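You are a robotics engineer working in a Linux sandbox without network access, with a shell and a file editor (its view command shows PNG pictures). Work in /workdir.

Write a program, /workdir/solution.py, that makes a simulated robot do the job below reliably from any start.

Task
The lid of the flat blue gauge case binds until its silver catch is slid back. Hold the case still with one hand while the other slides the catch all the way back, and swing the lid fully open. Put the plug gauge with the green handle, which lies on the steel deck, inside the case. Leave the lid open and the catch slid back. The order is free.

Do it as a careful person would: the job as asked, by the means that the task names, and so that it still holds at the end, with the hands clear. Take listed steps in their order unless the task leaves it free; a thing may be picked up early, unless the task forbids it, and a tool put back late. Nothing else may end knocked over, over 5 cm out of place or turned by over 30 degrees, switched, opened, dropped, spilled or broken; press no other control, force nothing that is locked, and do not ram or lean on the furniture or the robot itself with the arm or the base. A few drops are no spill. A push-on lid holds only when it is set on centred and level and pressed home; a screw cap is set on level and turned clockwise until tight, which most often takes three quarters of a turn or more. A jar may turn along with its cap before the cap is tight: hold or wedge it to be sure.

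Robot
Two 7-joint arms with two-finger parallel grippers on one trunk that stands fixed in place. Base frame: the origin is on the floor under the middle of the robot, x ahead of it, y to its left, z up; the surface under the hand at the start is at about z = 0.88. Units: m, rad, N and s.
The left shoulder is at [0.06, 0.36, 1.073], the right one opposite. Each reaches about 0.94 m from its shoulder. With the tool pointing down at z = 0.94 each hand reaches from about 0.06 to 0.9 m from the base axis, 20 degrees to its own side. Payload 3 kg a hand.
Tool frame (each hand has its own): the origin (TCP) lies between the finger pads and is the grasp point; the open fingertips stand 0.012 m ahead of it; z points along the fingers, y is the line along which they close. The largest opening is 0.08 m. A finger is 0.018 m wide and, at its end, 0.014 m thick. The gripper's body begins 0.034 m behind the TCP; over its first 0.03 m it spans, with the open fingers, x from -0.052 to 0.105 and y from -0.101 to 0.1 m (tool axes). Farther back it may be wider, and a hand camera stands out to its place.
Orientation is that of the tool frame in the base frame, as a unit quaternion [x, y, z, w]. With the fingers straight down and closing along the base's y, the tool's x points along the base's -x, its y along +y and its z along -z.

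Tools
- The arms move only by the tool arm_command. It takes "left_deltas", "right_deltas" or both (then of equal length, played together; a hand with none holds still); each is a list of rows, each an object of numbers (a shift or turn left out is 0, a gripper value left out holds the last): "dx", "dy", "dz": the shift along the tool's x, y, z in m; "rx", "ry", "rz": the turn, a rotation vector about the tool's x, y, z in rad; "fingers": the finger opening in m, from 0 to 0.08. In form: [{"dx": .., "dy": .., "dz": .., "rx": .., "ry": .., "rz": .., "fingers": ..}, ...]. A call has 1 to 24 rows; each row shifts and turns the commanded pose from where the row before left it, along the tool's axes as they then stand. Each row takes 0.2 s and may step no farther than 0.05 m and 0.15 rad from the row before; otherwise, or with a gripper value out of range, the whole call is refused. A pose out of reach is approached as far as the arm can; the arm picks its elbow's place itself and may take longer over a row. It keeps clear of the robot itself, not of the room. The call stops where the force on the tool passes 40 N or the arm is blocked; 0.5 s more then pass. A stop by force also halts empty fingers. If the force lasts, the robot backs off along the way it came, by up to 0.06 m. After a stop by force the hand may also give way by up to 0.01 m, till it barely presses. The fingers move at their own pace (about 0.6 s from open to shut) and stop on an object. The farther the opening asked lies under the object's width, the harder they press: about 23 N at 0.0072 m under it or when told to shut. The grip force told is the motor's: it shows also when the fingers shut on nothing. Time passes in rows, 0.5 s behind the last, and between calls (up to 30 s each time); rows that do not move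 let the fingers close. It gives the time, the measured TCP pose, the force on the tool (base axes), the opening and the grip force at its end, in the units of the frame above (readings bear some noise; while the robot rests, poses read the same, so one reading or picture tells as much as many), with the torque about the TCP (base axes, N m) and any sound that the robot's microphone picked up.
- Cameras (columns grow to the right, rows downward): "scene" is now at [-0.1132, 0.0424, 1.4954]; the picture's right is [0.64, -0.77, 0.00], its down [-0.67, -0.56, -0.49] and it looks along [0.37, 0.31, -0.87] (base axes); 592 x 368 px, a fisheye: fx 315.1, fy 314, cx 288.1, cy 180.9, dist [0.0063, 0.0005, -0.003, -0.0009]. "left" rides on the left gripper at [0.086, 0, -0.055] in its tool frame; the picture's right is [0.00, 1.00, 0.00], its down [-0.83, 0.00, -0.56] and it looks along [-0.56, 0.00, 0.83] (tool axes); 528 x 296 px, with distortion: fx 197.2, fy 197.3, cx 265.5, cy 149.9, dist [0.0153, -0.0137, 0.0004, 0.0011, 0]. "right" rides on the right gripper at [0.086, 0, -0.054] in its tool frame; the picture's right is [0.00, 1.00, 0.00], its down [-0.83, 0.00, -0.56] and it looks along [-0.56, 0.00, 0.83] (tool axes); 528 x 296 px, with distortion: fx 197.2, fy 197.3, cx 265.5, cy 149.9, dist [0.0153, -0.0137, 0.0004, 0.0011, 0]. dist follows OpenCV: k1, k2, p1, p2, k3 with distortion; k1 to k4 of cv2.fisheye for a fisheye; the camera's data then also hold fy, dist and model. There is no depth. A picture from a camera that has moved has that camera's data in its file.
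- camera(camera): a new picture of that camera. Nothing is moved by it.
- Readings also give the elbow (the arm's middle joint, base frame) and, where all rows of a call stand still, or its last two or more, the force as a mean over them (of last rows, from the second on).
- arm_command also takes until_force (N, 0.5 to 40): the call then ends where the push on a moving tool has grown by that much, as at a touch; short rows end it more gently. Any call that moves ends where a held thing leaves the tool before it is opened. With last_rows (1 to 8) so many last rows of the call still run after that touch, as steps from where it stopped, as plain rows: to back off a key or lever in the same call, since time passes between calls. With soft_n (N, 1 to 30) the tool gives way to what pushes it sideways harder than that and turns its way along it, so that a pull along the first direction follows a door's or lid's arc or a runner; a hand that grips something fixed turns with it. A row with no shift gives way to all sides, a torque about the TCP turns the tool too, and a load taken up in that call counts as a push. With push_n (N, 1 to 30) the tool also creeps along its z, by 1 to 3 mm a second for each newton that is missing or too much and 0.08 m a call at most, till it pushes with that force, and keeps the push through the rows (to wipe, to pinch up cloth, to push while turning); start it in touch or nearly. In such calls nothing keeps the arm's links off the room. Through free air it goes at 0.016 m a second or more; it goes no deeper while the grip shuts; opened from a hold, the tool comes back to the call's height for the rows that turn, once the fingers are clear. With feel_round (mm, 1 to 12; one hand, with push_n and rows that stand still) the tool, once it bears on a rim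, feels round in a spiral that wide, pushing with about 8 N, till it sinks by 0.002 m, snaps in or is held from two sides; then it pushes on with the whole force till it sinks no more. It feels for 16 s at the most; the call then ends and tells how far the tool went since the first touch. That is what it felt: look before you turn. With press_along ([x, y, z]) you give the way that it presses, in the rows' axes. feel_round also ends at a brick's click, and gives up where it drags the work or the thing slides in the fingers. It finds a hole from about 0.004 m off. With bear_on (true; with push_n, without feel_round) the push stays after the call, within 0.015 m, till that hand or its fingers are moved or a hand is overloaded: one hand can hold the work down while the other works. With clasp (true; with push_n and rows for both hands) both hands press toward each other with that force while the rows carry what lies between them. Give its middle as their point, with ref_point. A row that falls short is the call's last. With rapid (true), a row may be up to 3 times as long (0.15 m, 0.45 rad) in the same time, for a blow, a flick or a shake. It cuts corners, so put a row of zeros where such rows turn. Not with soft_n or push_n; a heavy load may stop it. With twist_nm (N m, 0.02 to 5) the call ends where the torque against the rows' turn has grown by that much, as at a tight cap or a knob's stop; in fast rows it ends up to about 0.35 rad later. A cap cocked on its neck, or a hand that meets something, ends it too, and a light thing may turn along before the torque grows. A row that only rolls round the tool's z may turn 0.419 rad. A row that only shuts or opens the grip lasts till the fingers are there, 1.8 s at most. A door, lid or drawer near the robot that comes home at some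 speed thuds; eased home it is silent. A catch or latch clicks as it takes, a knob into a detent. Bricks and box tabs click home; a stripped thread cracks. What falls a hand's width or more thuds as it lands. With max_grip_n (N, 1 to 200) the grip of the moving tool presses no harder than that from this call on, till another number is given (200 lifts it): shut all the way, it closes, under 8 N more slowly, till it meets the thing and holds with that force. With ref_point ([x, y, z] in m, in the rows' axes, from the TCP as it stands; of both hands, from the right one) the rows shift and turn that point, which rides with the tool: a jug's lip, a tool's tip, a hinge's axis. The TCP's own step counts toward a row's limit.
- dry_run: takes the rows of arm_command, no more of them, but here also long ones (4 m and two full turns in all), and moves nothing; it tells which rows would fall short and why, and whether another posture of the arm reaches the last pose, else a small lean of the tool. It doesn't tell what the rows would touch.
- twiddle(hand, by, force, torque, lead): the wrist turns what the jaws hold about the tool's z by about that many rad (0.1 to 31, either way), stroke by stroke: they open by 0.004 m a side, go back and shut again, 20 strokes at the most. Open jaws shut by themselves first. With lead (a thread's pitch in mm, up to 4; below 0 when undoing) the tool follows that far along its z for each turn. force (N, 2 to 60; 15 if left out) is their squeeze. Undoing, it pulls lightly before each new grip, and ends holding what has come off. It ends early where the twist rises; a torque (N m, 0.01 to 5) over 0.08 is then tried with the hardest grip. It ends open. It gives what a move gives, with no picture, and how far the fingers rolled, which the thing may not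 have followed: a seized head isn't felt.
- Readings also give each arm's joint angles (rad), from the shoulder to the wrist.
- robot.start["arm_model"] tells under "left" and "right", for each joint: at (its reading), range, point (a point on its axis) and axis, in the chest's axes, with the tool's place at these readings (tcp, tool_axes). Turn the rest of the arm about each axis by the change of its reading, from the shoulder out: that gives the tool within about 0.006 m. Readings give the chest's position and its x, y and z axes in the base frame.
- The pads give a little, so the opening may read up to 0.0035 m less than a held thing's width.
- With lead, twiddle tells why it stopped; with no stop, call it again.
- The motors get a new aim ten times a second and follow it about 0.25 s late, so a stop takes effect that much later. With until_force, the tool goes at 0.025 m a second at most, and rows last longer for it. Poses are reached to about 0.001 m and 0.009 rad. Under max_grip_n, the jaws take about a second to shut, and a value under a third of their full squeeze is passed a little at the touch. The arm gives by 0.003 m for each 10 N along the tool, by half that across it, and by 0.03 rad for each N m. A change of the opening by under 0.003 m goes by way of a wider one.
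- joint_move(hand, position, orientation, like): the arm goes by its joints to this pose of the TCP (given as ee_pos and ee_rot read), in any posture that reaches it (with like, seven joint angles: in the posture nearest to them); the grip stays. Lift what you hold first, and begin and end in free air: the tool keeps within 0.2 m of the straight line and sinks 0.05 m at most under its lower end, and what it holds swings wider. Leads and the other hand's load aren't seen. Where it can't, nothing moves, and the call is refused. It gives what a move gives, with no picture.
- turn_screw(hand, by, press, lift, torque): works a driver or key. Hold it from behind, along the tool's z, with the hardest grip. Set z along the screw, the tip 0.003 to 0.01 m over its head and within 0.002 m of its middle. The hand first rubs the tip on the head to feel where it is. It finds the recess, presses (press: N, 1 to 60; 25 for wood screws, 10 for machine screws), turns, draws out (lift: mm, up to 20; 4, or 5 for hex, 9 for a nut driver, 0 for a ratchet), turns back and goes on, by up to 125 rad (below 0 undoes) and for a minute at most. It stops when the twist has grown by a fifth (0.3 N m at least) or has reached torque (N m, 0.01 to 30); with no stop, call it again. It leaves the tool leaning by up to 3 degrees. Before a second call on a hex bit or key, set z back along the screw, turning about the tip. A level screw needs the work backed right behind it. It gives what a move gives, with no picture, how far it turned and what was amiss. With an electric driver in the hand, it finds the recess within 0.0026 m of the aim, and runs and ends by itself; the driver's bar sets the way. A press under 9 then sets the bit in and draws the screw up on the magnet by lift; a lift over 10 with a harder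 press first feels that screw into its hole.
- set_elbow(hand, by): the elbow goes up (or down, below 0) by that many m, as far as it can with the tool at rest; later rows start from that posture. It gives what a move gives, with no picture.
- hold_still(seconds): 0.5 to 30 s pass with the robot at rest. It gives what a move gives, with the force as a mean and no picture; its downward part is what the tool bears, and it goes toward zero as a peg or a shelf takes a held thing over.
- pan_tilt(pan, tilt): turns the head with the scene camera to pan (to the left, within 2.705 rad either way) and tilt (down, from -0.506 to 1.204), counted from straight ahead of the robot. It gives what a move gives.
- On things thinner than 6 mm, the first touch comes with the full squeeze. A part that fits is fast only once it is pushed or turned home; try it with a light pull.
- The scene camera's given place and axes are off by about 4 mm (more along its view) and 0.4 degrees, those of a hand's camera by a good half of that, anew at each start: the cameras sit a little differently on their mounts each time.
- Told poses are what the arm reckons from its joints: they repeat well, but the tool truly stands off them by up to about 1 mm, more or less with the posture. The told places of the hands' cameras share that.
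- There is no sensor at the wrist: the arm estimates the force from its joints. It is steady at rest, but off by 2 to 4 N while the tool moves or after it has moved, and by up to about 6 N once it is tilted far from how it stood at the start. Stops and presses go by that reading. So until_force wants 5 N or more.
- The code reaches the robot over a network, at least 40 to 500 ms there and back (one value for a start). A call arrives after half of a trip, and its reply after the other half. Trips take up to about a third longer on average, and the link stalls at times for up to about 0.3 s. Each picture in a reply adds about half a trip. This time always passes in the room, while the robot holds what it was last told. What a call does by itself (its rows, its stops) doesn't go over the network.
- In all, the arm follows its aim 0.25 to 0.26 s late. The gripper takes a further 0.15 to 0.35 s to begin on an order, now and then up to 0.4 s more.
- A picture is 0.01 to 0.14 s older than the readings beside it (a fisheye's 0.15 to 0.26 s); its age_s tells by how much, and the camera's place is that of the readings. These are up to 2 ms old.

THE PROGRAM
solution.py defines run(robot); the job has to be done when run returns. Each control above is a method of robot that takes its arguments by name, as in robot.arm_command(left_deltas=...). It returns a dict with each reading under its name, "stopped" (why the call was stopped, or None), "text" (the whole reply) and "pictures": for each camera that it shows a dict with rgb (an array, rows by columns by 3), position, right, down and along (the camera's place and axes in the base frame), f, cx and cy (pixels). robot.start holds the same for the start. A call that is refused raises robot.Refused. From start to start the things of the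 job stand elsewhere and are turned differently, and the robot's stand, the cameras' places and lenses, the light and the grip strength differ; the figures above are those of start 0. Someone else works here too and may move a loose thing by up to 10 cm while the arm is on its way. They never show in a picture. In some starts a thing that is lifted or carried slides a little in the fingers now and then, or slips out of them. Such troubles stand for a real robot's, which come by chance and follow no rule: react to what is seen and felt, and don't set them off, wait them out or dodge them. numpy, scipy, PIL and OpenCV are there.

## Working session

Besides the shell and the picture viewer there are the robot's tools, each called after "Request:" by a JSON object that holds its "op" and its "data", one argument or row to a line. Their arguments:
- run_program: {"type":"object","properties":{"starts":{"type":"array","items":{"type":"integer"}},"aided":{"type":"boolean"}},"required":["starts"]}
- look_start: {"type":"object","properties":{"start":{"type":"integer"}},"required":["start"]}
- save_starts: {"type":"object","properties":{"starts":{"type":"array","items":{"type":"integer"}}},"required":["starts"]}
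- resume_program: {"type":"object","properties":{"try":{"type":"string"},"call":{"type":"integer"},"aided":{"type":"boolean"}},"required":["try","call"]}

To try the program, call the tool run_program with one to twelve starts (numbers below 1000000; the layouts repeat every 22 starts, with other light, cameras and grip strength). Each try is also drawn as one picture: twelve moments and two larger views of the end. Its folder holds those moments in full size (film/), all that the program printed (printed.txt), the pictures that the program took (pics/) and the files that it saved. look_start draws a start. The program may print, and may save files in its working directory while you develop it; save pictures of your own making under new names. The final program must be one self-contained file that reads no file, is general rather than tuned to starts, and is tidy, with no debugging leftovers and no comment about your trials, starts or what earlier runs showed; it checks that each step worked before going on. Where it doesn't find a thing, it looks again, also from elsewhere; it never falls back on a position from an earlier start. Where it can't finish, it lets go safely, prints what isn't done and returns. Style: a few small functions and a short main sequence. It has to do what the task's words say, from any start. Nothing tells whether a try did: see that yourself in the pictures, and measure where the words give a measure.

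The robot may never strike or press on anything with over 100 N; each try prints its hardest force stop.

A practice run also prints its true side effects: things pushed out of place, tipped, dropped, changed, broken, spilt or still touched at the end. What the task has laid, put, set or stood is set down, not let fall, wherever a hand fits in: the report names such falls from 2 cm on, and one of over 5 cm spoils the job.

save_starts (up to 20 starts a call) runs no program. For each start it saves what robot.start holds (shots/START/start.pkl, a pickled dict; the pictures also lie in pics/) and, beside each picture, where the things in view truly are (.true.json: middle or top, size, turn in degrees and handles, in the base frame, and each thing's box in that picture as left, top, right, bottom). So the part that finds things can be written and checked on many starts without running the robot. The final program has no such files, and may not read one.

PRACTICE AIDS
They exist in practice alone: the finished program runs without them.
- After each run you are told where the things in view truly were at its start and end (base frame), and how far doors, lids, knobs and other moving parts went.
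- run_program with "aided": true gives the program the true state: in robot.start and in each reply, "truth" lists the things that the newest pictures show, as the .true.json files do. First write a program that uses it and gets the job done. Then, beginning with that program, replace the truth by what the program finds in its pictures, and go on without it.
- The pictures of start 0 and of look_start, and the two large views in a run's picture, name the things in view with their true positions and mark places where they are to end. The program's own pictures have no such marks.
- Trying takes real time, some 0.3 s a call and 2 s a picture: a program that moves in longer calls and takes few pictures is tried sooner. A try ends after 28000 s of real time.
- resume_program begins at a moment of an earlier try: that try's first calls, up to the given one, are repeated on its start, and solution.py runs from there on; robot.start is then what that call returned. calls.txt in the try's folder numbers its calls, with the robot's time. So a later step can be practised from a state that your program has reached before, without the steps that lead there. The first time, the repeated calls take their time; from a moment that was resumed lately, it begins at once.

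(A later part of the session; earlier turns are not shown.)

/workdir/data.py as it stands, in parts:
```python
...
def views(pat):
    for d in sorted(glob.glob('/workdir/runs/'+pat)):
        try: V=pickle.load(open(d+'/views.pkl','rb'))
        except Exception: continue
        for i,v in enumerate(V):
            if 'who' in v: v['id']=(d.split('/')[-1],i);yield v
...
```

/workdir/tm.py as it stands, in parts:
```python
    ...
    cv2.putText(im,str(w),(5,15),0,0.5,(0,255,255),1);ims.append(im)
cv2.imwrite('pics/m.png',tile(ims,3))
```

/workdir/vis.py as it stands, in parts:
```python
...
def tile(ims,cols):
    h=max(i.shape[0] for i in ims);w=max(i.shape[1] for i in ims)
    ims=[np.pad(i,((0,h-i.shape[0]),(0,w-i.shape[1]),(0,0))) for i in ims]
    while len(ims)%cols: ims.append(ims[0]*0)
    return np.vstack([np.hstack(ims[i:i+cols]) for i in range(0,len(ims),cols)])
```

Request:
{"op": "run_program", "data": {
  "starts": [13,14,16,17,18,19,21],
  "aided": true
}}

```text
start 13: the program ran to its end; ended at 114 s after 64 calls; force stops 0; side effects: none; picture: runs/020_start13/film.png
truly, at the start (base frame, m): blue gauge case middle [0.461, -0.099, 0.894], turned -2.0 degrees; gauge case catch middle [0.531, -0.101, 0.905], slid to 0.0 (shut 0.0, open 0.022); gauge case lid middle [0.462, -0.098, 0.913], turned to -0.0 degrees (shut 0.0, open 105.0); green plug gauge middle [0.528, 0.17, 0.887], turned 168.0 degrees
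truly, at the end (base frame, m): blue gauge case middle [0.451, -0.101, 0.894], turned -3.0 degrees; gauge case catch middle [0.52, -0.127, 0.905], slid to 0.022 (shut 0.0, open 0.022); gauge case lid middle [0.365, -0.096, 0.971], turned to 105.0 degrees (shut 0.0, open 105.0); belt emergency stop middle [0.505, 0.64, 0.961], slid to 0.0 (shut 0.0, open 0.008); belt speed dial middle [0.595, 0.64, 0.946], turned to 0.0 degrees (shut -90.0, open 90.0); right lane switch middle [0.595, 0.735, 0.943], turned to 0.0 degrees (shut -45.0, open 45.0)
truly, parts that move: gauge case catch slides from 0 (shut) to 22 (open) mm: 0 at the start, 0 to 22 on the way, 22 at the end; gauge case lid turns from 0 (shut) to 105 (open) degrees: -0 at the start, -0 to 105 on the way, 105 at the end; belt emergency stop slides from 0 (shut) to 8 (open) mm: 0 at the start, 0 to 0 on the way, 0 at the end; belt speed dial turns from -90 (shut) to 90 (open) degrees: 0 at the start, 0 to 0 on the way, 0 at the end; right lane switch turns from -45 (shut) to 45 (open) degrees: 0 at the start, 0 to 0 on the way, 0 at the end
Done.

start 14: the program ran to its end; ended at 124 s after 65 calls; force stops 0; side effects: none; picture: runs/020_start14/film.png
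truly, at the start (base frame, m): blue gauge case middle [0.446, -0.189, 0.894], turned 84.0 degrees; gauge case catch middle [0.453, -0.12, 0.905], slid to 0.0 (shut 0.0, open 0.022); gauge case lid middle [0.445, -0.188, 0.913], turned to -0.0 degrees (shut 0.0, open 105.0); green plug gauge middle [0.472, 0.279, 0.887], turned -165.0 degrees; empty graphite tray middle [0.718, -0.22, 0.883], turned -180.0 degrees
truly, at the end (base frame, m): blue gauge case middle [0.447, -0.202, 0.894], turned 84.0 degrees; gauge case catch middle [0.475, -0.135, 0.905], slid to 0.0219 (shut 0.0, open 0.022); gauge case lid middle [0.438, -0.288, 0.971], turned to 105.0 degrees (shut 0.0, open 105.0); green plug gauge middle [0.403, -0.21, 0.89], turned -150.0 degrees; belt emergency stop middle [0.405, 0.64, 0.961], slid to 0.0 (shut 0.0, open 0.008); belt speed dial middle [0.495, 0.64, 0.946], turned to 0.0 degrees (shut -90.0, open 90.0); right lane switch middle [0.495, 0.735, 0.943], turned to 0.0 degrees (shut -45.0, open 45.0); left lane switch middle [0.495, 0.815, 0.943], turned to 0.0 degrees (shut -45.0, open 45.0)
truly, parts that move: gauge case catch slides from 0 (shut) to 22 (open) mm: 0 at the start, 0 to 22 on the way, 21.9 at the end; gauge case lid turns from 0 (shut) to 105 (open) degrees: -0 at the start, -0 to 105 on the way, 105 at the end; belt emergency stop slides from 0 (shut) to 8 (open) mm: 0 at the start, 0 to 0 on the way, 0 at the end; belt speed dial turns from -90 (shut) to 90 (open) degrees: 0 at the start, 0 to 0 on the way, 0 at the end; right lane switch turns from -45 (shut) to 45 (open) degrees: 0 at the start, 0 to 0 on the way, 0 at the end; left lane switch turns from -45 (shut) to 45 (open) degrees: 0 at the start, 0 to 0 on the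 way, 0 at the end
Done.

start 16: the program ran to its end; ended at 133 s after 64 calls; force stops 0; side effects: none; picture: runs/020_start16/film.png
truly, at the start (base frame, m): blue gauge case middle [0.479, -0.051, 0.894], turned 23.0 degrees; gauge case catch middle [0.543, -0.023, 0.905], slid to 0.0 (shut 0.0, open 0.022); gauge case lid middle [0.48, -0.05, 0.913], turned to -0.0 degrees (shut 0.0, open 105.0); green plug gauge middle [0.537, 0.216, 0.887], turned 172.0 degrees; empty graphite tray middle [0.718, -0.12, 0.883], turned -180.0 degrees
truly, at the end (base frame, m): blue gauge case middle [0.474, -0.056, 0.894], turned 21.0 degrees; gauge case catch middle [0.547, -0.052, 0.905], slid to 0.022 (shut 0.0, open 0.022); gauge case lid middle [0.393, -0.087, 0.971], turned to 105.0 degrees (shut 0.0, open 105.0); belt emergency stop middle [0.405, 0.74, 0.961], slid to 0.0 (shut 0.0, open 0.008); belt speed dial middle [0.495, 0.74, 0.946], turned to 0.0 degrees (shut -90.0, open 90.0); right lane switch middle [0.495, 0.835, 0.943], turned to 0.0 degrees (shut -45.0, open 45.0)
truly, parts that move: gauge case catch slides from 0 (shut) to 22 (open) mm: 0 at the start, 0 to 22 on the way, 22 at the end; gauge case lid turns from 0 (shut) to 105 (open) degrees: -0 at the start, -0 to 105 on the way, 105 at the end; belt emergency stop slides from 0 (shut) to 8 (open) mm: 0 at the start, 0 to 0 on the way, 0 at the end; belt speed dial turns from -90 (shut) to 90 (open) degrees: 0 at the start, 0 to 0 on the way, 0 at the end; right lane switch turns from -45 (shut) to 45 (open) degrees: 0 at the start, 0 to 0 on the way, 0 at the end
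Done.

start 17: the program ran to its end; ended at 125 s after 65 calls; force stops 0; side effects: none; picture: runs/020_start17/film.png
truly, at the start (base frame, m): blue gauge case middle [0.455, -0.123, 0.894], turned -158.0 degrees; gauge case catch middle [0.39, -0.149, 0.905], slid to 0.0 (shut 0.0, open 0.022); gauge case lid middle [0.454, -0.125, 0.913], turned to -0.0 degrees (shut 0.0, open 105.0); green plug gauge middle [0.49, 0.192, 0.887], turned 44.0 degrees; empty graphite tray middle [0.768, -0.22, 0.883], turned -180.0 degrees
truly, at the end (base frame, m): blue gauge case middle [0.459, -0.122, 0.894], turned -160.0 degrees; gauge case catch middle [0.386, -0.125, 0.905], slid to 0.022 (shut 0.0, open 0.022); gauge case lid middle [0.541, -0.092, 0.971], turned to 105.0 degrees (shut 0.0, open 105.0); green plug gauge middle [0.487, -0.158, 0.89], turned 140.0 degrees; belt emergency stop middle [0.455, 0.64, 0.961], slid to 0.0 (shut 0.0, open 0.008); belt speed dial middle [0.545, 0.64, 0.946], turned to 0.0 degrees (shut -90.0, open 90.0); right lane switch middle [0.545, 0.735, 0.943], turned to 0.0 degrees (shut -45.0, open 45.0); left lane switch middle [0.545, 0.815, 0.943], turned to 0.0 degrees (shut -45.0, open 45.0)
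truly, parts that move: gauge case catch slides from 0 (shut) to 22 (open) mm: 0 at the start, 0 to 22 on the way, 22 at the end; gauge case lid turns from 0 (shut) to 105 (open) degrees: -0 at the start, -0 to 105 on the way, 105 at the end; belt emergency stop slides from 0 (shut) to 8 (open) mm: 0 at the start, 0 to 0 on the way, 0 at the end; belt speed dial turns from -90 (shut) to 90 (open) degrees: 0 at the start, 0 to 0 on the way, 0 at the end; right lane switch turns from -45 (shut) to 45 (open) degrees: 0 at the start, 0 to 0 on the way, 0 at the end; left lane switch turns from -45 (shut) to 45 (open) degrees: 0 at the start, 0 to 0 on the way, 0 at the end
Done.

start 18: the program ran to its end; ended at 185 s after 122 calls; force stops 1, the hardest at 40 N; side effects: green plug gauge was let fall 3 cm into its place; picture: runs/020_start18/film.png
truly, at the start (base frame, m): blue gauge case middle [0.451, -0.104, 0.894], turned 83.0 degrees; gauge case catch middle [0.46, -0.035, 0.905], slid to 0.0 (shut 0.0, open 0.022); gauge case lid middle [0.45, -0.103, 0.913], turned to -0.0 degrees (shut 0.0, open 105.0); green plug gauge middle [0.49, 0.044, 0.887], turned 54.0 degrees; empty graphite tray middle [0.718, -0.17, 0.883], turned -180.0 degrees
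truly, at the end (base frame, m): blue gauge case middle [0.453, -0.113, 0.894], turned 82.0 degrees; gauge case catch middle [0.485, -0.047, 0.905], slid to 0.022 (shut 0.0, open 0.022); gauge case lid middle [0.44, -0.199, 0.971], turned to 105.0 degrees (shut 0.0, open 105.0); green plug gauge middle [0.394, -0.082, 0.902], turned -15.0 degrees; belt emergency stop middle [0.405, 0.69, 0.961], slid to 0.0 (shut 0.0, open 0.008); belt speed dial middle [0.495, 0.69, 0.946], turned to 0.0 degrees (shut -90.0, open 90.0); right lane switch middle [0.495, 0.785, 0.943], turned to 0.0 degrees (shut -45.0, open 45.0); left lane switch middle [0.495, 0.865, 0.943], turned to 0.0 degrees (shut -45.0, open 45.0)
truly, parts that move: gauge case catch slides from 0 (shut) to 22 (open) mm: 0 at the start, 0 to 22 on the way, 22 at the end; gauge case lid turns from 0 (shut) to 105 (open) degrees: -0 at the start, -0 to 105 on the way, 105 at the end; belt emergency stop slides from 0 (shut) to 8 (open) mm: 0 at the start, 0 to 0 on the way, 0 at the end; belt speed dial turns from -90 (shut) to 90 (open) degrees: 0 at the start, 0 to 0 on the way, 0 at the end; right lane switch turns from -45 (shut) to 45 (open) degrees: 0 at the start, 0 to 0 on the way, 0 at the end; left lane switch turns from -45 (shut) to 45 (open) degrees: 0 at the start, 0 to 0 on the way, 0 at the end
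57 90.0 arm_c l stow_gauge/move [0.4747, 0.0126, 0.9404] F [0.7, -0.7, -0.2] w 0.0 17.0 STOP stopped in row 8 (left hand): the held thing left the tool; the commanded pose is now the 
stow_gauge: the left hand did not get to where it was sent
#   plan_pull ('right', [[0.16, -0.99, 0.0], [-0.99, -0.16, 0.0], [0.0, 0.0, -1.0]], [0.0, 0.09, 0.0]) 0.1s
72 111.6 arm_c r stow_gauge/grasp_gauge/free_gauge/pull_gauge [0.4413, -0.0169, 0.8922] F [0.4, 0.4, 0.9] w 0.0 17.4 STOP stopped in row 3 (right hand): the force on the tool passed its limit at 40 N (the reading
88 136.7 arm_c l stow_gauge/move [0.4105, -0.1201, 0.9408] F [0.4, 0.4, -0.6] w 0.0 17.5 STOP stopped in row 10 (left hand): the held thing left the tool; the commanded pose is now the
stow_gauge: the left hand did not get to where it was sent
stow_gauge: not found: gauge
Done.

start 19: the program ran to its end; ended at 216 s after 119 calls; force stops 0; side effects: none; picture: runs/020_start19/film.png
truly, at the start (base frame, m): blue gauge case middle [0.415, -0.223, 0.894], turned -4.0 degrees; gauge case catch middle [0.485, -0.229, 0.905], slid to 0.0 (shut 0.0, open 0.022); gauge case lid middle [0.416, -0.223, 0.913], turned to -0.0 degrees (shut 0.0, open 105.0); green plug gauge middle [0.417, 0.256, 0.887], turned 9.0 degrees; empty graphite tray middle [0.768, -0.22, 0.883], turned -180.0 degrees
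truly, at the end (base frame, m): blue gauge case middle [0.413, -0.225, 0.894], turned -5.0 degrees; gauge case catch middle [0.481, -0.253, 0.905], slid to 0.022 (shut 0.0, open 0.022); gauge case lid middle [0.414, -0.224, 0.913], turned to -0.0 degrees (shut 0.0, open 105.0); green plug gauge middle [0.417, 0.256, 0.887], turned 9.0 degrees; belt emergency stop middle [0.455, 0.64, 0.961], slid to 0.0 (shut 0.0, open 0.008); belt speed dial middle [0.545, 0.64, 0.946], turned to 0.0 degrees (shut -90.0, open 90.0); right lane switch middle [0.545, 0.735, 0.943], turned to 0.0 degrees (shut -45.0, open 45.0); left lane switch middle [0.545, 0.815, 0.943], turned to 0.0 degrees (shut -45.0, open 45.0)
truly, parts that move: gauge case catch slides from 0 (shut) to 22 (open) mm: 0 at the start, 0 to 22 on the way, 22 at the end; gauge case lid turns from 0 (shut) to 105 (open) degrees: -0 at the start, -0 to -0 on the way, -0 at the end; belt emergency stop slides from 0 (shut) to 8 (open) mm: 0 at the start, 0 to 0 on the way, 0 at the end; belt speed dial turns from -90 (shut) to 90 (open) degrees: 0 at the start, 0 to 0 on the way, 0 at the end; right lane switch turns from -45 (shut) to 45 (open) degrees: 0 at the start, 0 to 0 on the way, 0 at the end; left lane switch turns from -45 (shut) to 45 (open) degrees: 0 at the start, 0 to 0 on the way, 0 at the end
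open_lid: the case is not where it was
open_lid: the case is not where it was
open_lid: the lid is not fully open
open_lid: the lid is not fully open
open_lid: the case is not where it was
open_lid: the lid is not fully open
Not done: open_lid, stow_gauge

start 21: the program ran to its end; ended at 152 s after 81 calls; force stops 0; side effects: none; picture: runs/020_start21/film.png
truly, at the start (base frame, m): blue gauge case middle [0.535, -0.328, 0.894], turned 82.0 degrees; gauge case catch middle [0.544, -0.259, 0.905], slid to 0.0 (shut 0.0, open 0.022); gauge case lid middle [0.535, -0.327, 0.913], turned to -0.0 degrees (shut 0.0, open 105.0); green plug gauge middle [0.478, 0.025, 0.887], turned -170.0 degrees; empty graphite tray middle [0.768, -0.17, 0.883], turned -180.0 degrees
truly, at the end (base frame, m): blue gauge case middle [0.536, -0.339, 0.894], turned 81.0 degrees; gauge case catch middle [0.569, -0.273, 0.905], slid to 0.022 (shut 0.0, open 0.022); gauge case lid middle [0.523, -0.425, 0.971], turned to 105.0 degrees (shut 0.0, open 105.0); green plug gauge middle [0.494, -0.343, 0.89], turned -158.0 degrees; belt emergency stop middle [0.455, 0.69, 0.961], slid to 0.0 (shut 0.0, open 0.008); belt speed dial middle [0.545, 0.69, 0.946], turned to 0.0 degrees (shut -90.0, open 90.0); right lane switch middle [0.545, 0.785, 0.943], turned to 0.0 degrees (shut -45.0, open 45.0)
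truly, parts that move: gauge case catch slides from 0 (shut) to 22 (open) mm: 0 at the start, 0 to 22 on the way, 22 at the end; gauge case lid turns from 0 (shut) to 105 (open) degrees: -0 at the start, -0 to 105 on the way, 105 at the end; belt emergency stop slides from 0 (shut) to 8 (open) mm: 0 at the start, 0 to 0 on the way, 0 at the end; belt speed dial turns from -90 (shut) to 90 (open) degrees: 0 at the start, 0 to 0 on the way, 0 at the end; right lane switch turns from -45 (shut) to 45 (open) degrees: 0 at the start, 0 to 0 on the way, 0 at the end
57 106.2 arm_c r stow_gauge/move [0.4866, -0.1733, 0.9397] F [-0.3, -0.9, -0.4] w 0.0 28.4 STOP stopped in row 16 (right hand): the held thing left the tool; the commanded pose is now th
stow_gauge: the right hand did not get to where it was sent
Done.
```

```bash
cd /workdir && cut -c1-220 runs/020_start19/log.txt | sed -n '1,95p'
```

```text
1 3.0 joint l survey/clear_hands/park/begin [0.3397, 0.5505, 1.2197] F [0.5, 0.6, -0.7] w 0.08 0.1 
2 4.8 joint r survey/clear_hands/park/begin [0.3396, -0.55, 1.2202] F [1.2, 1.0, 0.4] w 0.08 0.1 
3 6.2 pan_t r survey/views [0.3398, -0.5498, 1.2202] F [1.3, 1.3, 0.6] w 0.08 0.0 
4 PIC 0 scene survey/views case [0.415, -0.223, 0.894] -4.0 0 catch 0.0 lid -0.0 green [0.417, 0.256, 0.887] 99.0 0
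#   find_rail 0.639 0.1s
#   find_panel 0.5959 0.0s
#   find_case [0.4155, -0.2117, -4.1, 0.0] 0.6s
#   find_gauge [0.4183, 0.2709, 95.8] 0.1s
#   plan_catch ('left', 0) 0.2s
5 9.7 arm_c l slide_catch/hold_case/grip [0.34, 0.5502, 1.2199] F [0.7, 2.2, 0.8] w 0.0 30.7 
6 14.5 joint l slide_catch/hold_case/begin [0.3709, -0.2086, 1.05] F [0.6, 0.7, 0.8] w 0.0 30.4 
7 PIC 1 left slide_catch/hold_case/see_case case [0.415, -0.223, 0.894] -4.0 0 catch 0.0 lid -0.0 green [0.417, 0.256, 0.887] 99.0 0
#   fit_case ([0.4105, -0.2218, -4.3, 0.0], 0.97) 0.1s
8 16.5 arm_c l slide_catch/hold_case/move [0.3669, -0.2179, 0.9805] F [1.3, -0.4, 2.2] w 0.0 30.5 
9 PIC 2 left slide_catch/hold_case/see_case case [0.415, -0.223, 0.894] -4.0 0 catch 0.0 lid -0.0 green [0.417, 0.256, 0.887] 99.0 0
#   fit_case ([0.4098, -0.2216, -3.9, 0.0], 0.9) 0.1s
10 18.2 arm_c l slide_catch/hold_case/move [0.3659, -0.2186, 0.9482] F [2.0, 0.0, 1.2] w 0.0 30.5 
11 20.2 arm_c l slide_catch/hold_case/ease [0.3649, -0.2192, 0.9326] F [1.8, 0.4, 2.7] w 0.0 30.6 
12 22.3 arm_c l slide_catch/hold_case [0.3649, -0.2193, 0.9308] F [1.1, 2.2, 19.0] w 0.0 30.6 
13 24.4 arm_c r slide_catch/grip [0.3394, -0.5495, 1.2204] F [1.3, 0.3, 0.9] w 0.0248 0.1 
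14 29.1 joint r slide_catch/begin [0.5139, -0.2284, 1.0397] F [0.1, -2.1, 0.0] w 0.0248 0.1 
15 PIC 3 right slide_catch/see_case case [0.415, -0.224, 0.894] -4.0 0 catch 0.0 lid -0.0 green [0.417, 0.256, 0.887] 99.0 0
#   fit_case ([0.4151, -0.2218, -4.4, 0.0], 0.9) 0.1s
#   find_catch 0.0019 0.0s
16 31.2 arm_c r slide_catch/move [0.4931, -0.2318, 0.9526] F [1.6, -1.0, 0.8] w 0.0248 0.0 
17 33.5 arm_c r slide_catch/ease [0.4873, -0.2312, 0.9338] F [1.2, -0.1, 1.5] w 0.0248 0.0 
18 35.1 arm_c r slide_catch/grip [0.4883, -0.2315, 0.9345] F [1.2, -1.4, 2.6] w 0.0046 40.9 
19 39.4 arm_c r slide_catch [0.4848, -0.2538, 0.9345] F [4.5, 4.1, 0.7] w 0.0046 41.1 
20 41.5 arm_c r slide_catch/grip [0.4845, -0.2538, 0.9346] F [1.0, 0.3, 0.2] w 0.0248 0.0 
21 43.1 arm_c r slide_catch/move [0.5194, -0.2341, 1.0396] F [1.5, -0.7, -1.6] w 0.0248 0.0 
22 PIC 4 right slide_catch/see_case case [0.414, -0.225, 0.894] -5.0 0 catch 0.022 lid -0.0 green [0.417, 0.256, 0.887] 99.0 0
#   fit_case ([0.4144, -0.2242, -4.5, 0.0], 0.88) 0.1s
#   find_catch 0.0225 0.0s
23 45.4 arm_c l survey/clear_hands/withdraw [0.3125, -0.2155, 1.0074] F [2.0, 0.0, 1.5] w 0.0 30.9 
24 46.9 arm_c l survey/clear_hands/withdraw [0.3127, -0.2156, 1.1196] F [1.9, -1.2, 0.8] w 0.0 31.2 
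25 48.5 arm_c r survey/clear_hands/withdraw [0.5196, -0.2351, 1.1196] F [0.2, 0.1, -0.5] w 0.0248 0.0 
26 53.5 joint l survey/clear_hands/park/begin [0.3405, 0.5501, 1.2199] F [0.7, 0.3, 0.5] w 0.0 31.4 
27 58.3 joint r survey/clear_hands/park/begin [0.3398, -0.5506, 1.2197] F [1.5, 0.7, 0.1] w 0.0248 0.1 
28 59.6 pan_t r survey/views [0.34, -0.5505, 1.2196] F [2.0, 0.2, 0.4] w 0.0248 0.1 
29 PIC 5 scene survey/views case [0.413, -0.225, 0.894] -5.0 0 catch 0.022 lid -0.0 green [0.417, 0.256, 0.887] 99.0 0
#   find_rail 0.639 0.0s
#   find_panel 0.5958 0.0s
#   find_case [0.4137, -0.2135, -5.0, 0.0] 0.9s
#   find_gauge [0.4186, 0.2708, 95.9] 0.0s
#   plan_carry ('right', 276, 1, [[0.419, 0.271, 0.94], [0.407, -0.173, 0.94]]) 2.0s
30 64.5 pan_t r survey/views [0.34, -0.5505, 1.2196] F [1.9, 0.1, 0.3] w 0.0248 0.1 
31 PIC 6 scene survey/views case [0.413, -0.225, 0.894] -5.0 0 catch 0.022 lid -0.0 green [0.417, 0.256, 0.887] 99.0 0
#   find_rail 0.639 0.0s
#   find_panel 0.5958 0.0s
#   find_case [0.4137, -0.2133, -5.2, 0.0] 1.4s
#   find_gauge [0.4186, 0.2708, 95.7] 0.1s
32 68.7 arm_c r open_lid/grip [0.34, -0.5505, 1.2196] F [2.1, 0.1, 0.7] w 0.0703 0.1 
33 71.5 joint r open_lid/begin [0.4669, -0.215, 1.0497] F [0.8, -2.2, 0.1] w 0.0703 0.1 
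34 PIC 7 right open_lid/see_case case [0.413, -0.225, 0.894] -5.0 0 catch 0.022 lid -0.0 green [0.417, 0.256, 0.887] 99.0 0
#   fit_case ([0.415, -0.2238, -3.5, 0.0], 0.91) 0.1s
35 73.5 arm_c r open_lid/move [0.4692, -0.2241, 0.975] F [0.2, -1.0, 0.0] w 0.0703 0.0 
36 PIC 8 right open_lid/see_case case [0.413, -0.225, 0.894] -5.0 0 catch 0.022 lid -0.0 green [0.417, 0.256, 0.887] 99.0 0
#   fit_case ([0.421, -0.2256, -4.8, 0.0], 0.86) 0.1s
37 75.2 arm_c r open_lid/move [0.4752, -0.227, 0.945] F [1.0, -0.6, 0.1] w 0.0703 0.1 
38 77.1 arm_c r open_lid/ease [0.4752, -0.2269, 0.9312] F [-0.3, -1.5, 0.5] w 0.0703 0.0 
39 78.7 arm_c r open_lid/move [0.4597, -0.2262, 0.933] F [1.6, -1.1, -0.7] w 0.0703 0.0 
40 83.2 arm_c r open_lid/move [0.29, -0.2121, 1.0427] F [1.9, -1.5, 1.0] w 0.0703 0.0 
41 85.1 arm_c r open_lid/move [0.3025, -0.212, 1.0446] F [-0.1, -1.6, 0.1] w 0.0703 0.0 
42 86.3 arm_c r open_lid/move [0.3393, -0.2165, 1.1028] F [-0.1, -0.3, -1.6] w 0.0703 0.0 
43 PIC 9 right open_lid/see_case case [0.413, -0.225, 0.894] -5.0 0 catch 0.022 lid -0.0 green [0.417, 0.256, 0.887] 99.0 0
#   fit_case ([0.4145, -0.2235, -3.7, 104.7], 0.51) 0.1s
open_lid: the case is not where it was
44 89.6 joint r survey/clear_hands/park/begin [0.3402, -0.5504, 1.22] F [0.5, 1.5, 0.0] w 0.0703 0.0 
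45 91.0 pan_t r survey/views [0.3404, -0.5504, 1.2199] F [1.0, 0.9, -0.2] w 0.0703 0.0 
46 PIC 10 scene survey/views case [0.413, -0.225, 0.894] -5.0 0 catch 0.022 lid -0.0 green [0.417, 0.256, 0.887] 99.0 0
#   find_rail 0.639 0.0s
#   find_panel 0.5959 0.0s
#   find_case [0.4141, -0.2132, -5.1, 0.0] 0.9s
#   find_gauge [0.4186, 0.2705, 95.6] 0.1s
47 94.0 arm_c r open_lid/grip [0.3404, -0.5504, 1.2199] F [1.2, 0.7, 0.0] w 0.0703 0.0 
48 96.7 joint r open_lid/begin [0.4679, -0.2145, 1.0502] F [0.9, -1.3, -0.7] w 0.0703 0.1 
49 PIC 11 right open_lid/see_case case [0.413, -0.225, 0.894] -5.0 0 catch 0.022 lid -0.0 green [0.417, 0.256, 0.887] 99.0 0
#   fit_case ([0.4153, -0.2238, -3.6, 0.0], 0.91) 0.1s
50 98.6 arm_c r open_lid/move [0.4691, -0.2248, 0.9754] F [-0.5, -1.3, 0.0] w 0.0703 0.1 
51 PIC 12 right open_lid/see_case case [0.413, -0.225, 0.894] -5.0 0 catch 0.022 lid -0.0 green [0.417, 0.256, 0.887] 99.0 0
#   fit_case ([0.4213, -0.2256, -4.8, 0.0], 0.86) 0.1s
52 100.4 arm_c r open_lid/move [0.4757, -0.2269, 0.9437] F [0.7, -0.5, 1.0] w 0.0703 0.0 
53 102.0 arm_c r open_lid/ease [0.4753, -0.2268, 0.932] F [0.0, -1.8, 1.3] w 0.0703 0.0 
54 103.7 arm_c r open_lid/move [0.4603, -0.2264, 0.932] F [1.2, -1.4, -2.0] w 0.0703 0.0 
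55 108.2 arm_c r open_lid/move [0.2907, -0.212, 1.0438] F [1.5, -2.0, -0.1] w 0.0703 0.0 
56 109.8 arm_c r open_lid/move [0.3018, -0.2125, 1.0439] F [-0.8, -1.1, 0.6] w 0.0703 0.0 
57 111.1 arm_c r open_lid/move [0.3398, -0.2167, 1.1034] F [-1.2, -1.3, -2.4] w 0.0703 0.0 
58 PIC 13 right open_lid/see_case case [0.413, -0.225, 0.894] -5.0 0 catch 0.022 lid -0.0 green [0.417, 0.256, 0.887] 99.0 0
#   fit_case ([0.4143, -0.2239, -3.7, 105.0], 0.53) 0.1s
open_lid: the case is not where it was
59 114.5 joint r survey/clear_hands/park/begin [0.3396, -0.5504, 1.2198] F [2.1, 2.0, -0.4] w 0.0703 0.1 
60 115.8 pan_t r survey/views [0.3398, -0.5502, 1.2197] F [1.7, 1.5, 0.0] w 0.0703 0.1 
61 PIC 14 scene survey/views case [0.413, -0.225, 0.894] -5.0 0 catch 0.022 lid -0.0 green [0.417, 0.256, 0.887] 99.0 0
#   find_rail 0.639 0.1s
#   find_panel 0.5958 0.0s
```

```bash
cd /workdir && cut -c1-240 runs/020_start18/log.txt | sed -n '60,200p'
```

```text
38 56.3 arm_c l open_lid/ease [0.4592, -0.0496, 0.9313] F [-1.0, 0.4, 0.6] w 0.0699 0.1 
39 57.7 arm_c l open_lid/move [0.4556, -0.0647, 0.9323] F [-0.8, 1.1, -1.6] w 0.0703 0.4 
40 61.9 arm_c l open_lid/move [0.4308, -0.234, 1.0436] F [-1.3, 0.3, 0.1] w 0.0703 0.0 
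41 63.4 arm_c l open_lid/move [0.4347, -0.2223, 1.0439] F [-1.1, 0.5, -0.7] w 0.0699 0.1 
42 64.4 arm_c l open_lid/move [0.4395, -0.1845, 1.1031] F [-0.5, -0.2, -1.0] w 0.0699 0.1 
43 PIC 9 left open_lid/see_case case [0.453, -0.113, 0.894] 82.0 0 catch 0.022 lid 105.0 green [0.49, 0.044, 0.887] 144.0 0
#   fit_case ([0.4523, -0.1123, 81.8, 104.9], 0.86) 0.1s
44 67.8 joint l survey/clear_hands/park/begin [0.3397, 0.5505, 1.2201] F [0.6, 0.2, 1.5] w 0.0699 0.1 
45 68.8 pan_t r survey/views [0.3399, -0.5501, 1.2199] F [0.5, -1.4, -0.5] w 0.0 17.5 
46 PIC 10 scene survey/views case [0.453, -0.113, 0.894] 82.0 0 catch 0.022 lid 105.0 green [0.49, 0.044, 0.887] 144.0 0
#   find_rail 0.595 0.0s
#   find_panel 0.6381 0.0s
#   find_case [0.4579, -0.1148, 81.8, 105.0] 1.2s
#   find_gauge [0.4992, 0.0415, 147.5] 0.1s
#   plan_carry ('left', 328, 1, [[0.499, 0.041, 0.94], [0.417, -0.119, 0.94]]) 0.9s
47 72.6 arm_c l stow_gauge/grasp_gauge/grip [0.34, 0.5498, 1.2198] F [-0.2, 0.5, 1.0] w 0.03 0.0 
48 75.8 joint l stow_gauge/grasp_gauge/begin [0.417, -0.1191, 1.1198] F [-0.2, -0.4, -1.0] w 0.03 0.1 
49 PIC 11 left stow_gauge/grasp_gauge/see_case case [0.453, -0.113, 0.894] 82.0 0 catch 0.022 lid 105.0 green [0.49, 0.044, 0.887] 144.0 0
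#   fit_case ([0.4519, -0.1154, 81.9, 105.0], 0.92) 0.1s
50 80.6 joint l stow_gauge/grasp_gauge/begin [0.4995, 0.0414, 1.1199] F [1.5, -1.1, 0.4] w 0.03 0.0 
51 PIC 12 left stow_gauge/grasp_gauge/see_gauge case [0.453, -0.113, 0.894] 82.0 0 catch 0.022 lid 105.0 green [0.49, 0.044, 0.887] 144.0 0
#   find_gauge [0.4875, 0.045, 144.1] 0.1s
#   plan_carry ('left', 328, 1, [[0.487, 0.045, 0.94], [0.411, -0.12, 0.94]]) 0.2s
52 82.7 arm_c l stow_gauge/grasp_gauge/move [0.4877, 0.0451, 0.9402] F [0.0, 0.8, -0.2] w 0.03 0.0 
53 PIC 13 left stow_gauge/grasp_gauge/see_gauge case [0.453, -0.113, 0.894] 82.0 0 catch 0.022 lid 105.0 green [0.49, 0.044, 0.887] 144.0 0
#   find_gauge [0.489, 0.0434, 144.2] 0.1s
#   plan_carry ('left', 328, 1, [[0.489, 0.043, 0.94], [0.411, -0.12, 0.94]]) 0.2s
54 84.1 arm_c l stow_gauge/grasp_gauge/move [0.4891, 0.0436, 0.9199] F [0.3, -0.4, 0.6] w 0.03 0.0 
55 86.5 arm_c l stow_gauge/grasp_gauge/ease [0.4892, 0.0438, 0.8932] F [1.3, 0.3, 0.6] w 0.03 0.0 
56 87.8 arm_c l stow_gauge/grasp_gauge/grip [0.4891, 0.0438, 0.8936] F [0.9, 0.4, 0.3] w 0.0122 21.7 
57 90.0 arm_c l stow_gauge/move [0.4747, 0.0126, 0.9404] F [0.7, -0.7, -0.2] w 0.0 17.0 STOP stopped in row 8 (left hand): the held thing left the tool; the commanded pose is now the 
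58 91.3 arm_c l stow_gauge/grip [0.4749, 0.0135, 0.9403] F [-0.5, -0.6, -0.3] w 0.02 0.0 
stow_gauge: the left hand did not get to where it was sent
59 92.5 arm_c l survey/clear_hands/withdraw [0.4748, 0.0136, 1.0408] F [-0.2, 0.7, 0.7] w 0.02 0.1 
60 93.5 arm_c l survey/clear_hands/withdraw [0.4749, 0.0132, 1.1197] F [0.0, -1.2, -1.5] w 0.02 0.0 
61 97.6 joint l survey/clear_hands/park/begin [0.3398, 0.5497, 1.2204] F [1.1, 0.1, -0.5] w 0.02 0.2 
62 98.7 pan_t r survey/views [0.3399, -0.5501, 1.2199] F [0.1, -1.2, -0.6] w 0.0 17.3 
63 PIC 14 scene survey/views case [0.453, -0.113, 0.894] 82.0 0 catch 0.022 lid 105.0 green [0.439, -0.017, 0.886] -22.0 150
#   find_rail 0.595 0.1s
#   find_panel 0.6381 0.0s
#   find_case [0.458, -0.115, 81.6, 105.0] 1.3s
#   find_gauge [0.4479, -0.0188, 159.0] 0.1s
#   plan_carry None 0.1s
#   plan_pull ('right', [[0.16, -0.99, 0.0], [-0.99, -0.16, 0.0], [0.0, 0.0, -1.0]], [0.0, 0.09, 0.0]) 0.1s
64 101.4 arm_c r stow_gauge/grasp_gauge/free_gauge/pull_gauge/grip [0.3399, -0.5501, 1.2199] F [-0.2, -1.1, -0.5] w 0.0 17.2 
65 104.3 joint r stow_gauge/grasp_gauge/free_gauge/pull_gauge/begin [0.4591, -0.0234, 1.1202] F [1.3, -1.4, 0.0] w 0.0 17.1 
66 PIC 15 right stow_gauge/grasp_gauge/free_gauge/pull_gauge/see_gauge case [0.453, -0.113, 0.894] 82.0 0 catch 0.022 lid 105.0 green [0.439, -0.017, 0.886] -22.0 150
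#   find_gauge [0.4412, -0.0191, 156.2] 0.0s
67 105.8 arm_c r stow_gauge/grasp_gauge/free_gauge/pull_gauge/move [0.4527, -0.0242, 0.9757] F [0.8, -1.7, -0.6] w 0.0 16.9 
68 PIC 16 right stow_gauge/grasp_gauge/free_gauge/pull_gauge/see_gauge case [0.453, -0.113, 0.894] 82.0 0 catch 0.022 lid 105.0 green [0.414, -0.006, 0.886] -22.0 150
#   find_gauge [0.429, -0.0157, 156.0] 0.1s
69 106.9 arm_c r stow_gauge/grasp_gauge/free_gauge/pull_gauge/move [0.4402, -0.0203, 0.9318] F [1.4, -1.0, -1.5] w 0.0 16.9 
70 109.3 arm_c r stow_gauge/grasp_gauge/free_gauge/pull_gauge/ease [0.4404, -0.0213, 0.905] F [0.8, -1.1, -1.4] w 0.0 17.8 
71 110.5 arm_c r stow_gauge/grasp_gauge/free_gauge/pull_gauge [0.4403, -0.0209, 0.8938] F [1.1, -1.0, -0.4] w 0.0 17.7 
72 111.6 arm_c r stow_gauge/grasp_gauge/free_gauge/pull_gauge [0.4413, -0.0169, 0.8922] F [0.4, 0.4, 0.9] w 0.0 17.4 STOP stopped in row 3 (right hand): the force on the tool passed its limit at 40 N (the reading
73 112.8 arm_c r stow_gauge/grasp_gauge/free_gauge/survey/clear_hands/withdraw [0.441, -0.0172, 0.9924] F [-0.2, -0.3, -1.5] w 0.0 0.0 
74 114.2 arm_c r stow_gauge/grasp_gauge/free_gauge/survey/clear_hands/withdraw [0.441, -0.0172, 1.1201] F [2.1, -0.5, 0.3] w 0.0 0.3 
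75 117.0 joint r stow_gauge/grasp_gauge/free_gauge/survey/clear_hands/park/begin [0.3392, -0.55, 1.22] F [0.2, -0.9, -1.0] w 0.0 0.1 
76 118.0 pan_t r stow_gauge/grasp_gauge/free_gauge/survey/views [0.3397, -0.5499, 1.2199] F [0.5, 0.1, -0.4] w 0.0 0.0 
77 PIC 17 scene stow_gauge/grasp_gauge/free_gauge/survey/views case [0.453, -0.113, 0.894] 82.0 0 catch 0.022 lid 105.0 green [0.388, 0.006, 0.886] -22.0 150
#   find_rail 0.595 0.0s
#   find_panel 0.6381 0.0s
#   find_case [0.4579, -0.1149, 81.6, 105.0] 0.9s
#   find_gauge [0.3937, 0.0048, 160.6] 0.0s
#   plan_carry ('left', 161, 1, [[0.394, 0.005, 0.94], [0.417, -0.119, 0.94]]) 0.6s
78 121.1 arm_c l stow_gauge/grasp_gauge/grip [0.3401, 0.5498, 1.2202] F [0.6, -0.1, -0.1] w 0.03 0.1 
79 124.2 joint l stow_gauge/grasp_gauge/begin [0.4169, -0.1194, 1.1202] F [0.0, 0.1, -0.1] w 0.03 0.0 
80 PIC 18 left stow_gauge/grasp_gauge/see_case case [0.453, -0.113, 0.894] 82.0 0 catch 0.022 lid 105.0 green [0.388, 0.006, 0.886] -22.0 150
#   fit_case ([0.4522, -0.1154, 81.9, 105.0], 0.92) 0.1s
81 126.2 joint l stow_gauge/grasp_gauge/begin [0.3935, 0.005, 1.1197] F [-0.5, -0.2, -0.6] w 0.03 0.0 
82 PIC 19 left stow_gauge/grasp_gauge/see_gauge case [0.453, -0.113, 0.894] 82.0 0 catch 0.022 lid 105.0 green [0.388, 0.006, 0.886] -22.0 150
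#   find_gauge [0.3901, 0.0044, 158.2] 0.1s
#   plan_carry ('left', 161, 1, [[0.39, 0.004, 0.94], [0.411, -0.12, 0.94]]) 0.2s
83 128.4 arm_c l stow_gauge/grasp_gauge/move [0.39, 0.0045, 0.9409] F [1.2, -1.1, 1.3] w 0.03 0.1 
84 PIC 20 left stow_gauge/grasp_gauge/see_gauge case [0.453, -0.113, 0.894] 82.0 0 catch 0.022 lid 105.0 green [0.388, 0.006, 0.886] -22.0 150
#   find_gauge [0.3922, 0.0039, 158.5] 0.1s
#   plan_carry ('left', 161, 1, [[0.392, 0.004, 0.94], [0.411, -0.12, 0.94]]) 0.2s
85 129.8 arm_c l stow_gauge/grasp_gauge/move [0.3925, 0.0039, 0.9193] F [-0.1, 0.2, 0.0] w 0.03 0.0 
86 132.3 arm_c l stow_gauge/grasp_gauge/ease [0.3927, 0.004, 0.8941] F [0.2, 0.3, 0.0] w 0.03 0.1 
87 133.7 arm_c l stow_gauge/grasp_gauge/grip [0.3927, 0.004, 0.8939] F [0.3, -0.2, 0.0] w 0.0137 22.1 
88 136.7 arm_c l stow_gauge/move [0.4105, -0.1201, 0.9408] F [0.4, 0.4, -0.6] w 0.0 17.5 STOP stopped in row 10 (left hand): the held thing left the tool; the commanded pose is now the
89 138.1 arm_c l stow_gauge/grip [0.4105, -0.12, 0.9408] F [0.4, 0.4, -0.6] w 0.02 0.0 
stow_gauge: the left hand did not get to where it was sent
90 139.2 arm_c l survey/clear_hands/withdraw [0.4105, -0.1199, 1.0402] F [0.4, 0.5, 0.0] w 0.02 0.0 
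91 140.2 arm_c l survey/clear_hands/withdraw [0.4109, -0.1203, 1.1206] F [0.8, -0.3, 0.4] w 0.02 0.0 
92 143.2 joint l survey/clear_hands/park/begin [0.3399, 0.5502, 1.2197] F [0.7, -0.2, -0.4] w 0.02 0.0 
93 144.3 pan_t r survey/views [0.3398, -0.5499, 1.22] F [-0.8, -0.9, -0.5] w 0.0 0.1 
94 PIC 21 scene survey/views case [0.453, -0.113, 0.894] 82.0 0 catch 0.022 lid 105.0 green [0.394, -0.082, 0.902] 75.0 34
#   find_rail 0.595 0.1s
#   find_panel 0.638 0.0s
#   find_case [0.4581, -0.1152, 81.7, 105.0] 1.2s
#   find_gauge None 0.1s
95 147.2 pan_t r survey/views [0.3398, -0.5499, 1.22] F [-0.5, -1.1, -0.6] w 0.0 0.1 
96 PIC 22 scene survey/views case [0.453, -0.113, 0.894] 82.0 0 catch 0.022 lid 105.0 green [0.394, -0.082, 0.902] 75.0 34
#   find_gauge None 0.1s
97 149.2 pan_t r survey/views [0.3398, -0.5499, 1.2201] F [-0.3, -1.1, -0.5] w 0.0 0.0 
98 PIC 23 scene survey/views case [0.453, -0.113, 0.894] 82.0 0 catch 0.022 lid 105.0 green [0.394, -0.082, 0.902] 75.0 34
#   find_gauge None 0.1s
99 151.1 joint l survey/views/begin [0.5001, 0.3994, 1.1999] F [0.2, -0.6, -0.3] w 0.02 0.0 
100 PIC 24 left survey/views case [0.453, -0.113, 0.894] 82.0 0 catch 0.022 lid 105.0 green [0.394, -0.082, 0.902] 75.0 34
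#   find_gauge None 0.0s
101 152.8 joint l survey/views/clear_hands/park/begin [0.3397, 0.5501, 1.2195] F [0.6, 0.1, 0.4] w 0.02 0.2 
102 155.4 joint l survey/views/begin [0.4999, 0.0998, 1.2] F [0.1, 1.3, 0.8] w 0.02 0.1 
103 PIC 25 left survey/views case [0.453, -0.113, 0.894] 82.0 0 catch 0.022 lid 105.0 green [0.394, -0.082, 0.902] 75.0 34
#   find_gauge None 0.0s
104 158.1 joint l survey/views/clear_hands/park/begin [0.3396, 0.5501, 1.2201] F [1.1, -0.7, -0.1] w 0.02 0.1 
105 160.4 joint r survey/views/begin [0.4997, -0.4011, 1.2] F [-0.7, -0.9, -0.7] w 0.0 0.1 
106 PIC 26 right survey/views case [0.453, -0.113, 0.894] 82.0 0 catch 0.022 lid 105.0 green [0.394, -0.082, 0.902] 75.0 34
#   find_gauge None 0.0s
107 162.8 joint r survey/views/clear_hands/park/begin [0.3403, -0.5497, 1.2198] F [-0.4, -0.2, -0.9] w 0.0 0.2 
108 166.2 joint r survey/views/begin [0.5001, -0.1006, 1.2] F [0.0, -1.3, -0.5] w 0.0 0.0 
109 PIC 27 right survey/views case [0.453, -0.113, 0.894] 82.0 0 catch 0.022 lid 105.0 green [0.394, -0.082, 0.902] 75.0 34
#   find_gauge None 0.0s
110 169.6 joint r survey/clear_hands/park/begin [0.3403, -0.5497, 1.2203] F [0.2, -2.2, 0.5] w 0.0 0.1 
stow_gauge: not found: gauge
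111 171.0 pan_t r survey/views [0.3403, -0.5497, 1.2204] F [0.7, -2.0, 0.1] w 0.0 0.1 
112 PIC 28 scene survey/views case [0.453, -0.113, 0.894] 82.0 0 catch 0.022 lid 105.0 green [0.394, -0.082, 0.902] 75.0 34
#   find_rail 0.595 0.0s
#   find_panel 0.6388 0.0s
#   find_case [0.4581, -0.1143, 81.8, 105.0] 0.8s
#   find_gauge None 0.0s
113 173.4 pan_t r survey/views [0.3403, -0.5497, 1.2204] F [0.5, -1.2, -0.2] w 0.0 0.1 
114 PIC 29 scene survey/views case [0.453, -0.113, 0.894] 82.0 0 catch 0.022 lid 105.0 green [0.394, -0.082, 0.902] 75.0 34
#   find_gauge None 0.1s
115 175.3 pan_t r survey/views [0.3403, -0.5497, 1.2204] F [0.3, -0.9, -0.3] w 0.0 0.1 
116 PIC 30 scene survey/views case [0.453, -0.113, 0.894] 82.0 0 catch 0.022 lid 105.0 green [0.394, -0.082, 0.902] 75.0 34
#   find_gauge None 0.1s
117 177.3 joint l survey/views/begin [0.5005, 0.3998, 1.1999] F [0.3, 0.7, 0.4] w 0.02 0.1 
118 PIC 31 left survey/views case [0.453, -0.113, 0.894] 82.0 0 catch 0.022 lid 105.0 green [0.394, -0.082, 0.902] 75.0 34
#   find_gauge None 0.0s
119 179.0 joint l survey/views/clear_hands/park/begin [0.3397, 0.5504, 1.2198] F [1.1, -0.6, 0.3] w 0.02 0.0 
120 181.7 joint l survey/views/begin [0.4997, 0.0993, 1.1998] F [2.1, 2.4, -0.3] w 0.02 0.0 
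121 PIC 32 left survey/views case [0.453, -0.113, 0.894] 82.0 0 catch 0.022 lid 105.0 green [0.394, -0.082, 0.902] 75.0 34
#   find_gauge [0.3929, -0.0836, 84.5] 0.0s
122 184.5 joint l survey/clear_hands/park/begin [0.3396, 0.5504, 1.2203] F [0.4, 0.1, 0.5] w 0.02 0.0 
Done.
```

```bash
cd /workdir && cat > tp_show.py <<'E'
from data import *
import sys
run=sys.argv[1];ids=[int(x) for x in sys.argv[2].split(',')];z=float(sys.argv[3]) if len(sys.argv)>3 else 1
V={v['id'][1]:v for v in views(run)}
ims=[]
for i in ids:
    v=V[i];im=cv2.resize(v['rgb'][:,:,::-1],None,fx=z,fy=z,interpolation=cv2.INTER_CUBIC)
    cv2.putText(im,f"{i} {v['who'][-1]}",(5,15),0,0.5,(0,255,255),1);ims.append(im)
cv2.imwrite('pics/m.png',tile(ims,int(sys.argv[4]) if len(sys.argv)>4 else 2))
E
python3 tp_show.py 020_start18 21,25,27,32 1.6; ls runs/020_start18 runs/020_start18/film
```

```text
runs/020_start18:
calls.txt
film
film.png
log.txt
pics
printed.txt
solution.py
views.pkl

runs/020_start18/film:
00_0s.png
01_11s.png
02_36s.png
03_47s.png
04_68s.png
05_83s.png
06_99s.png
07_117s.png
08_134s.png
09_147s.png
10_171s.png
11_185s.png
```

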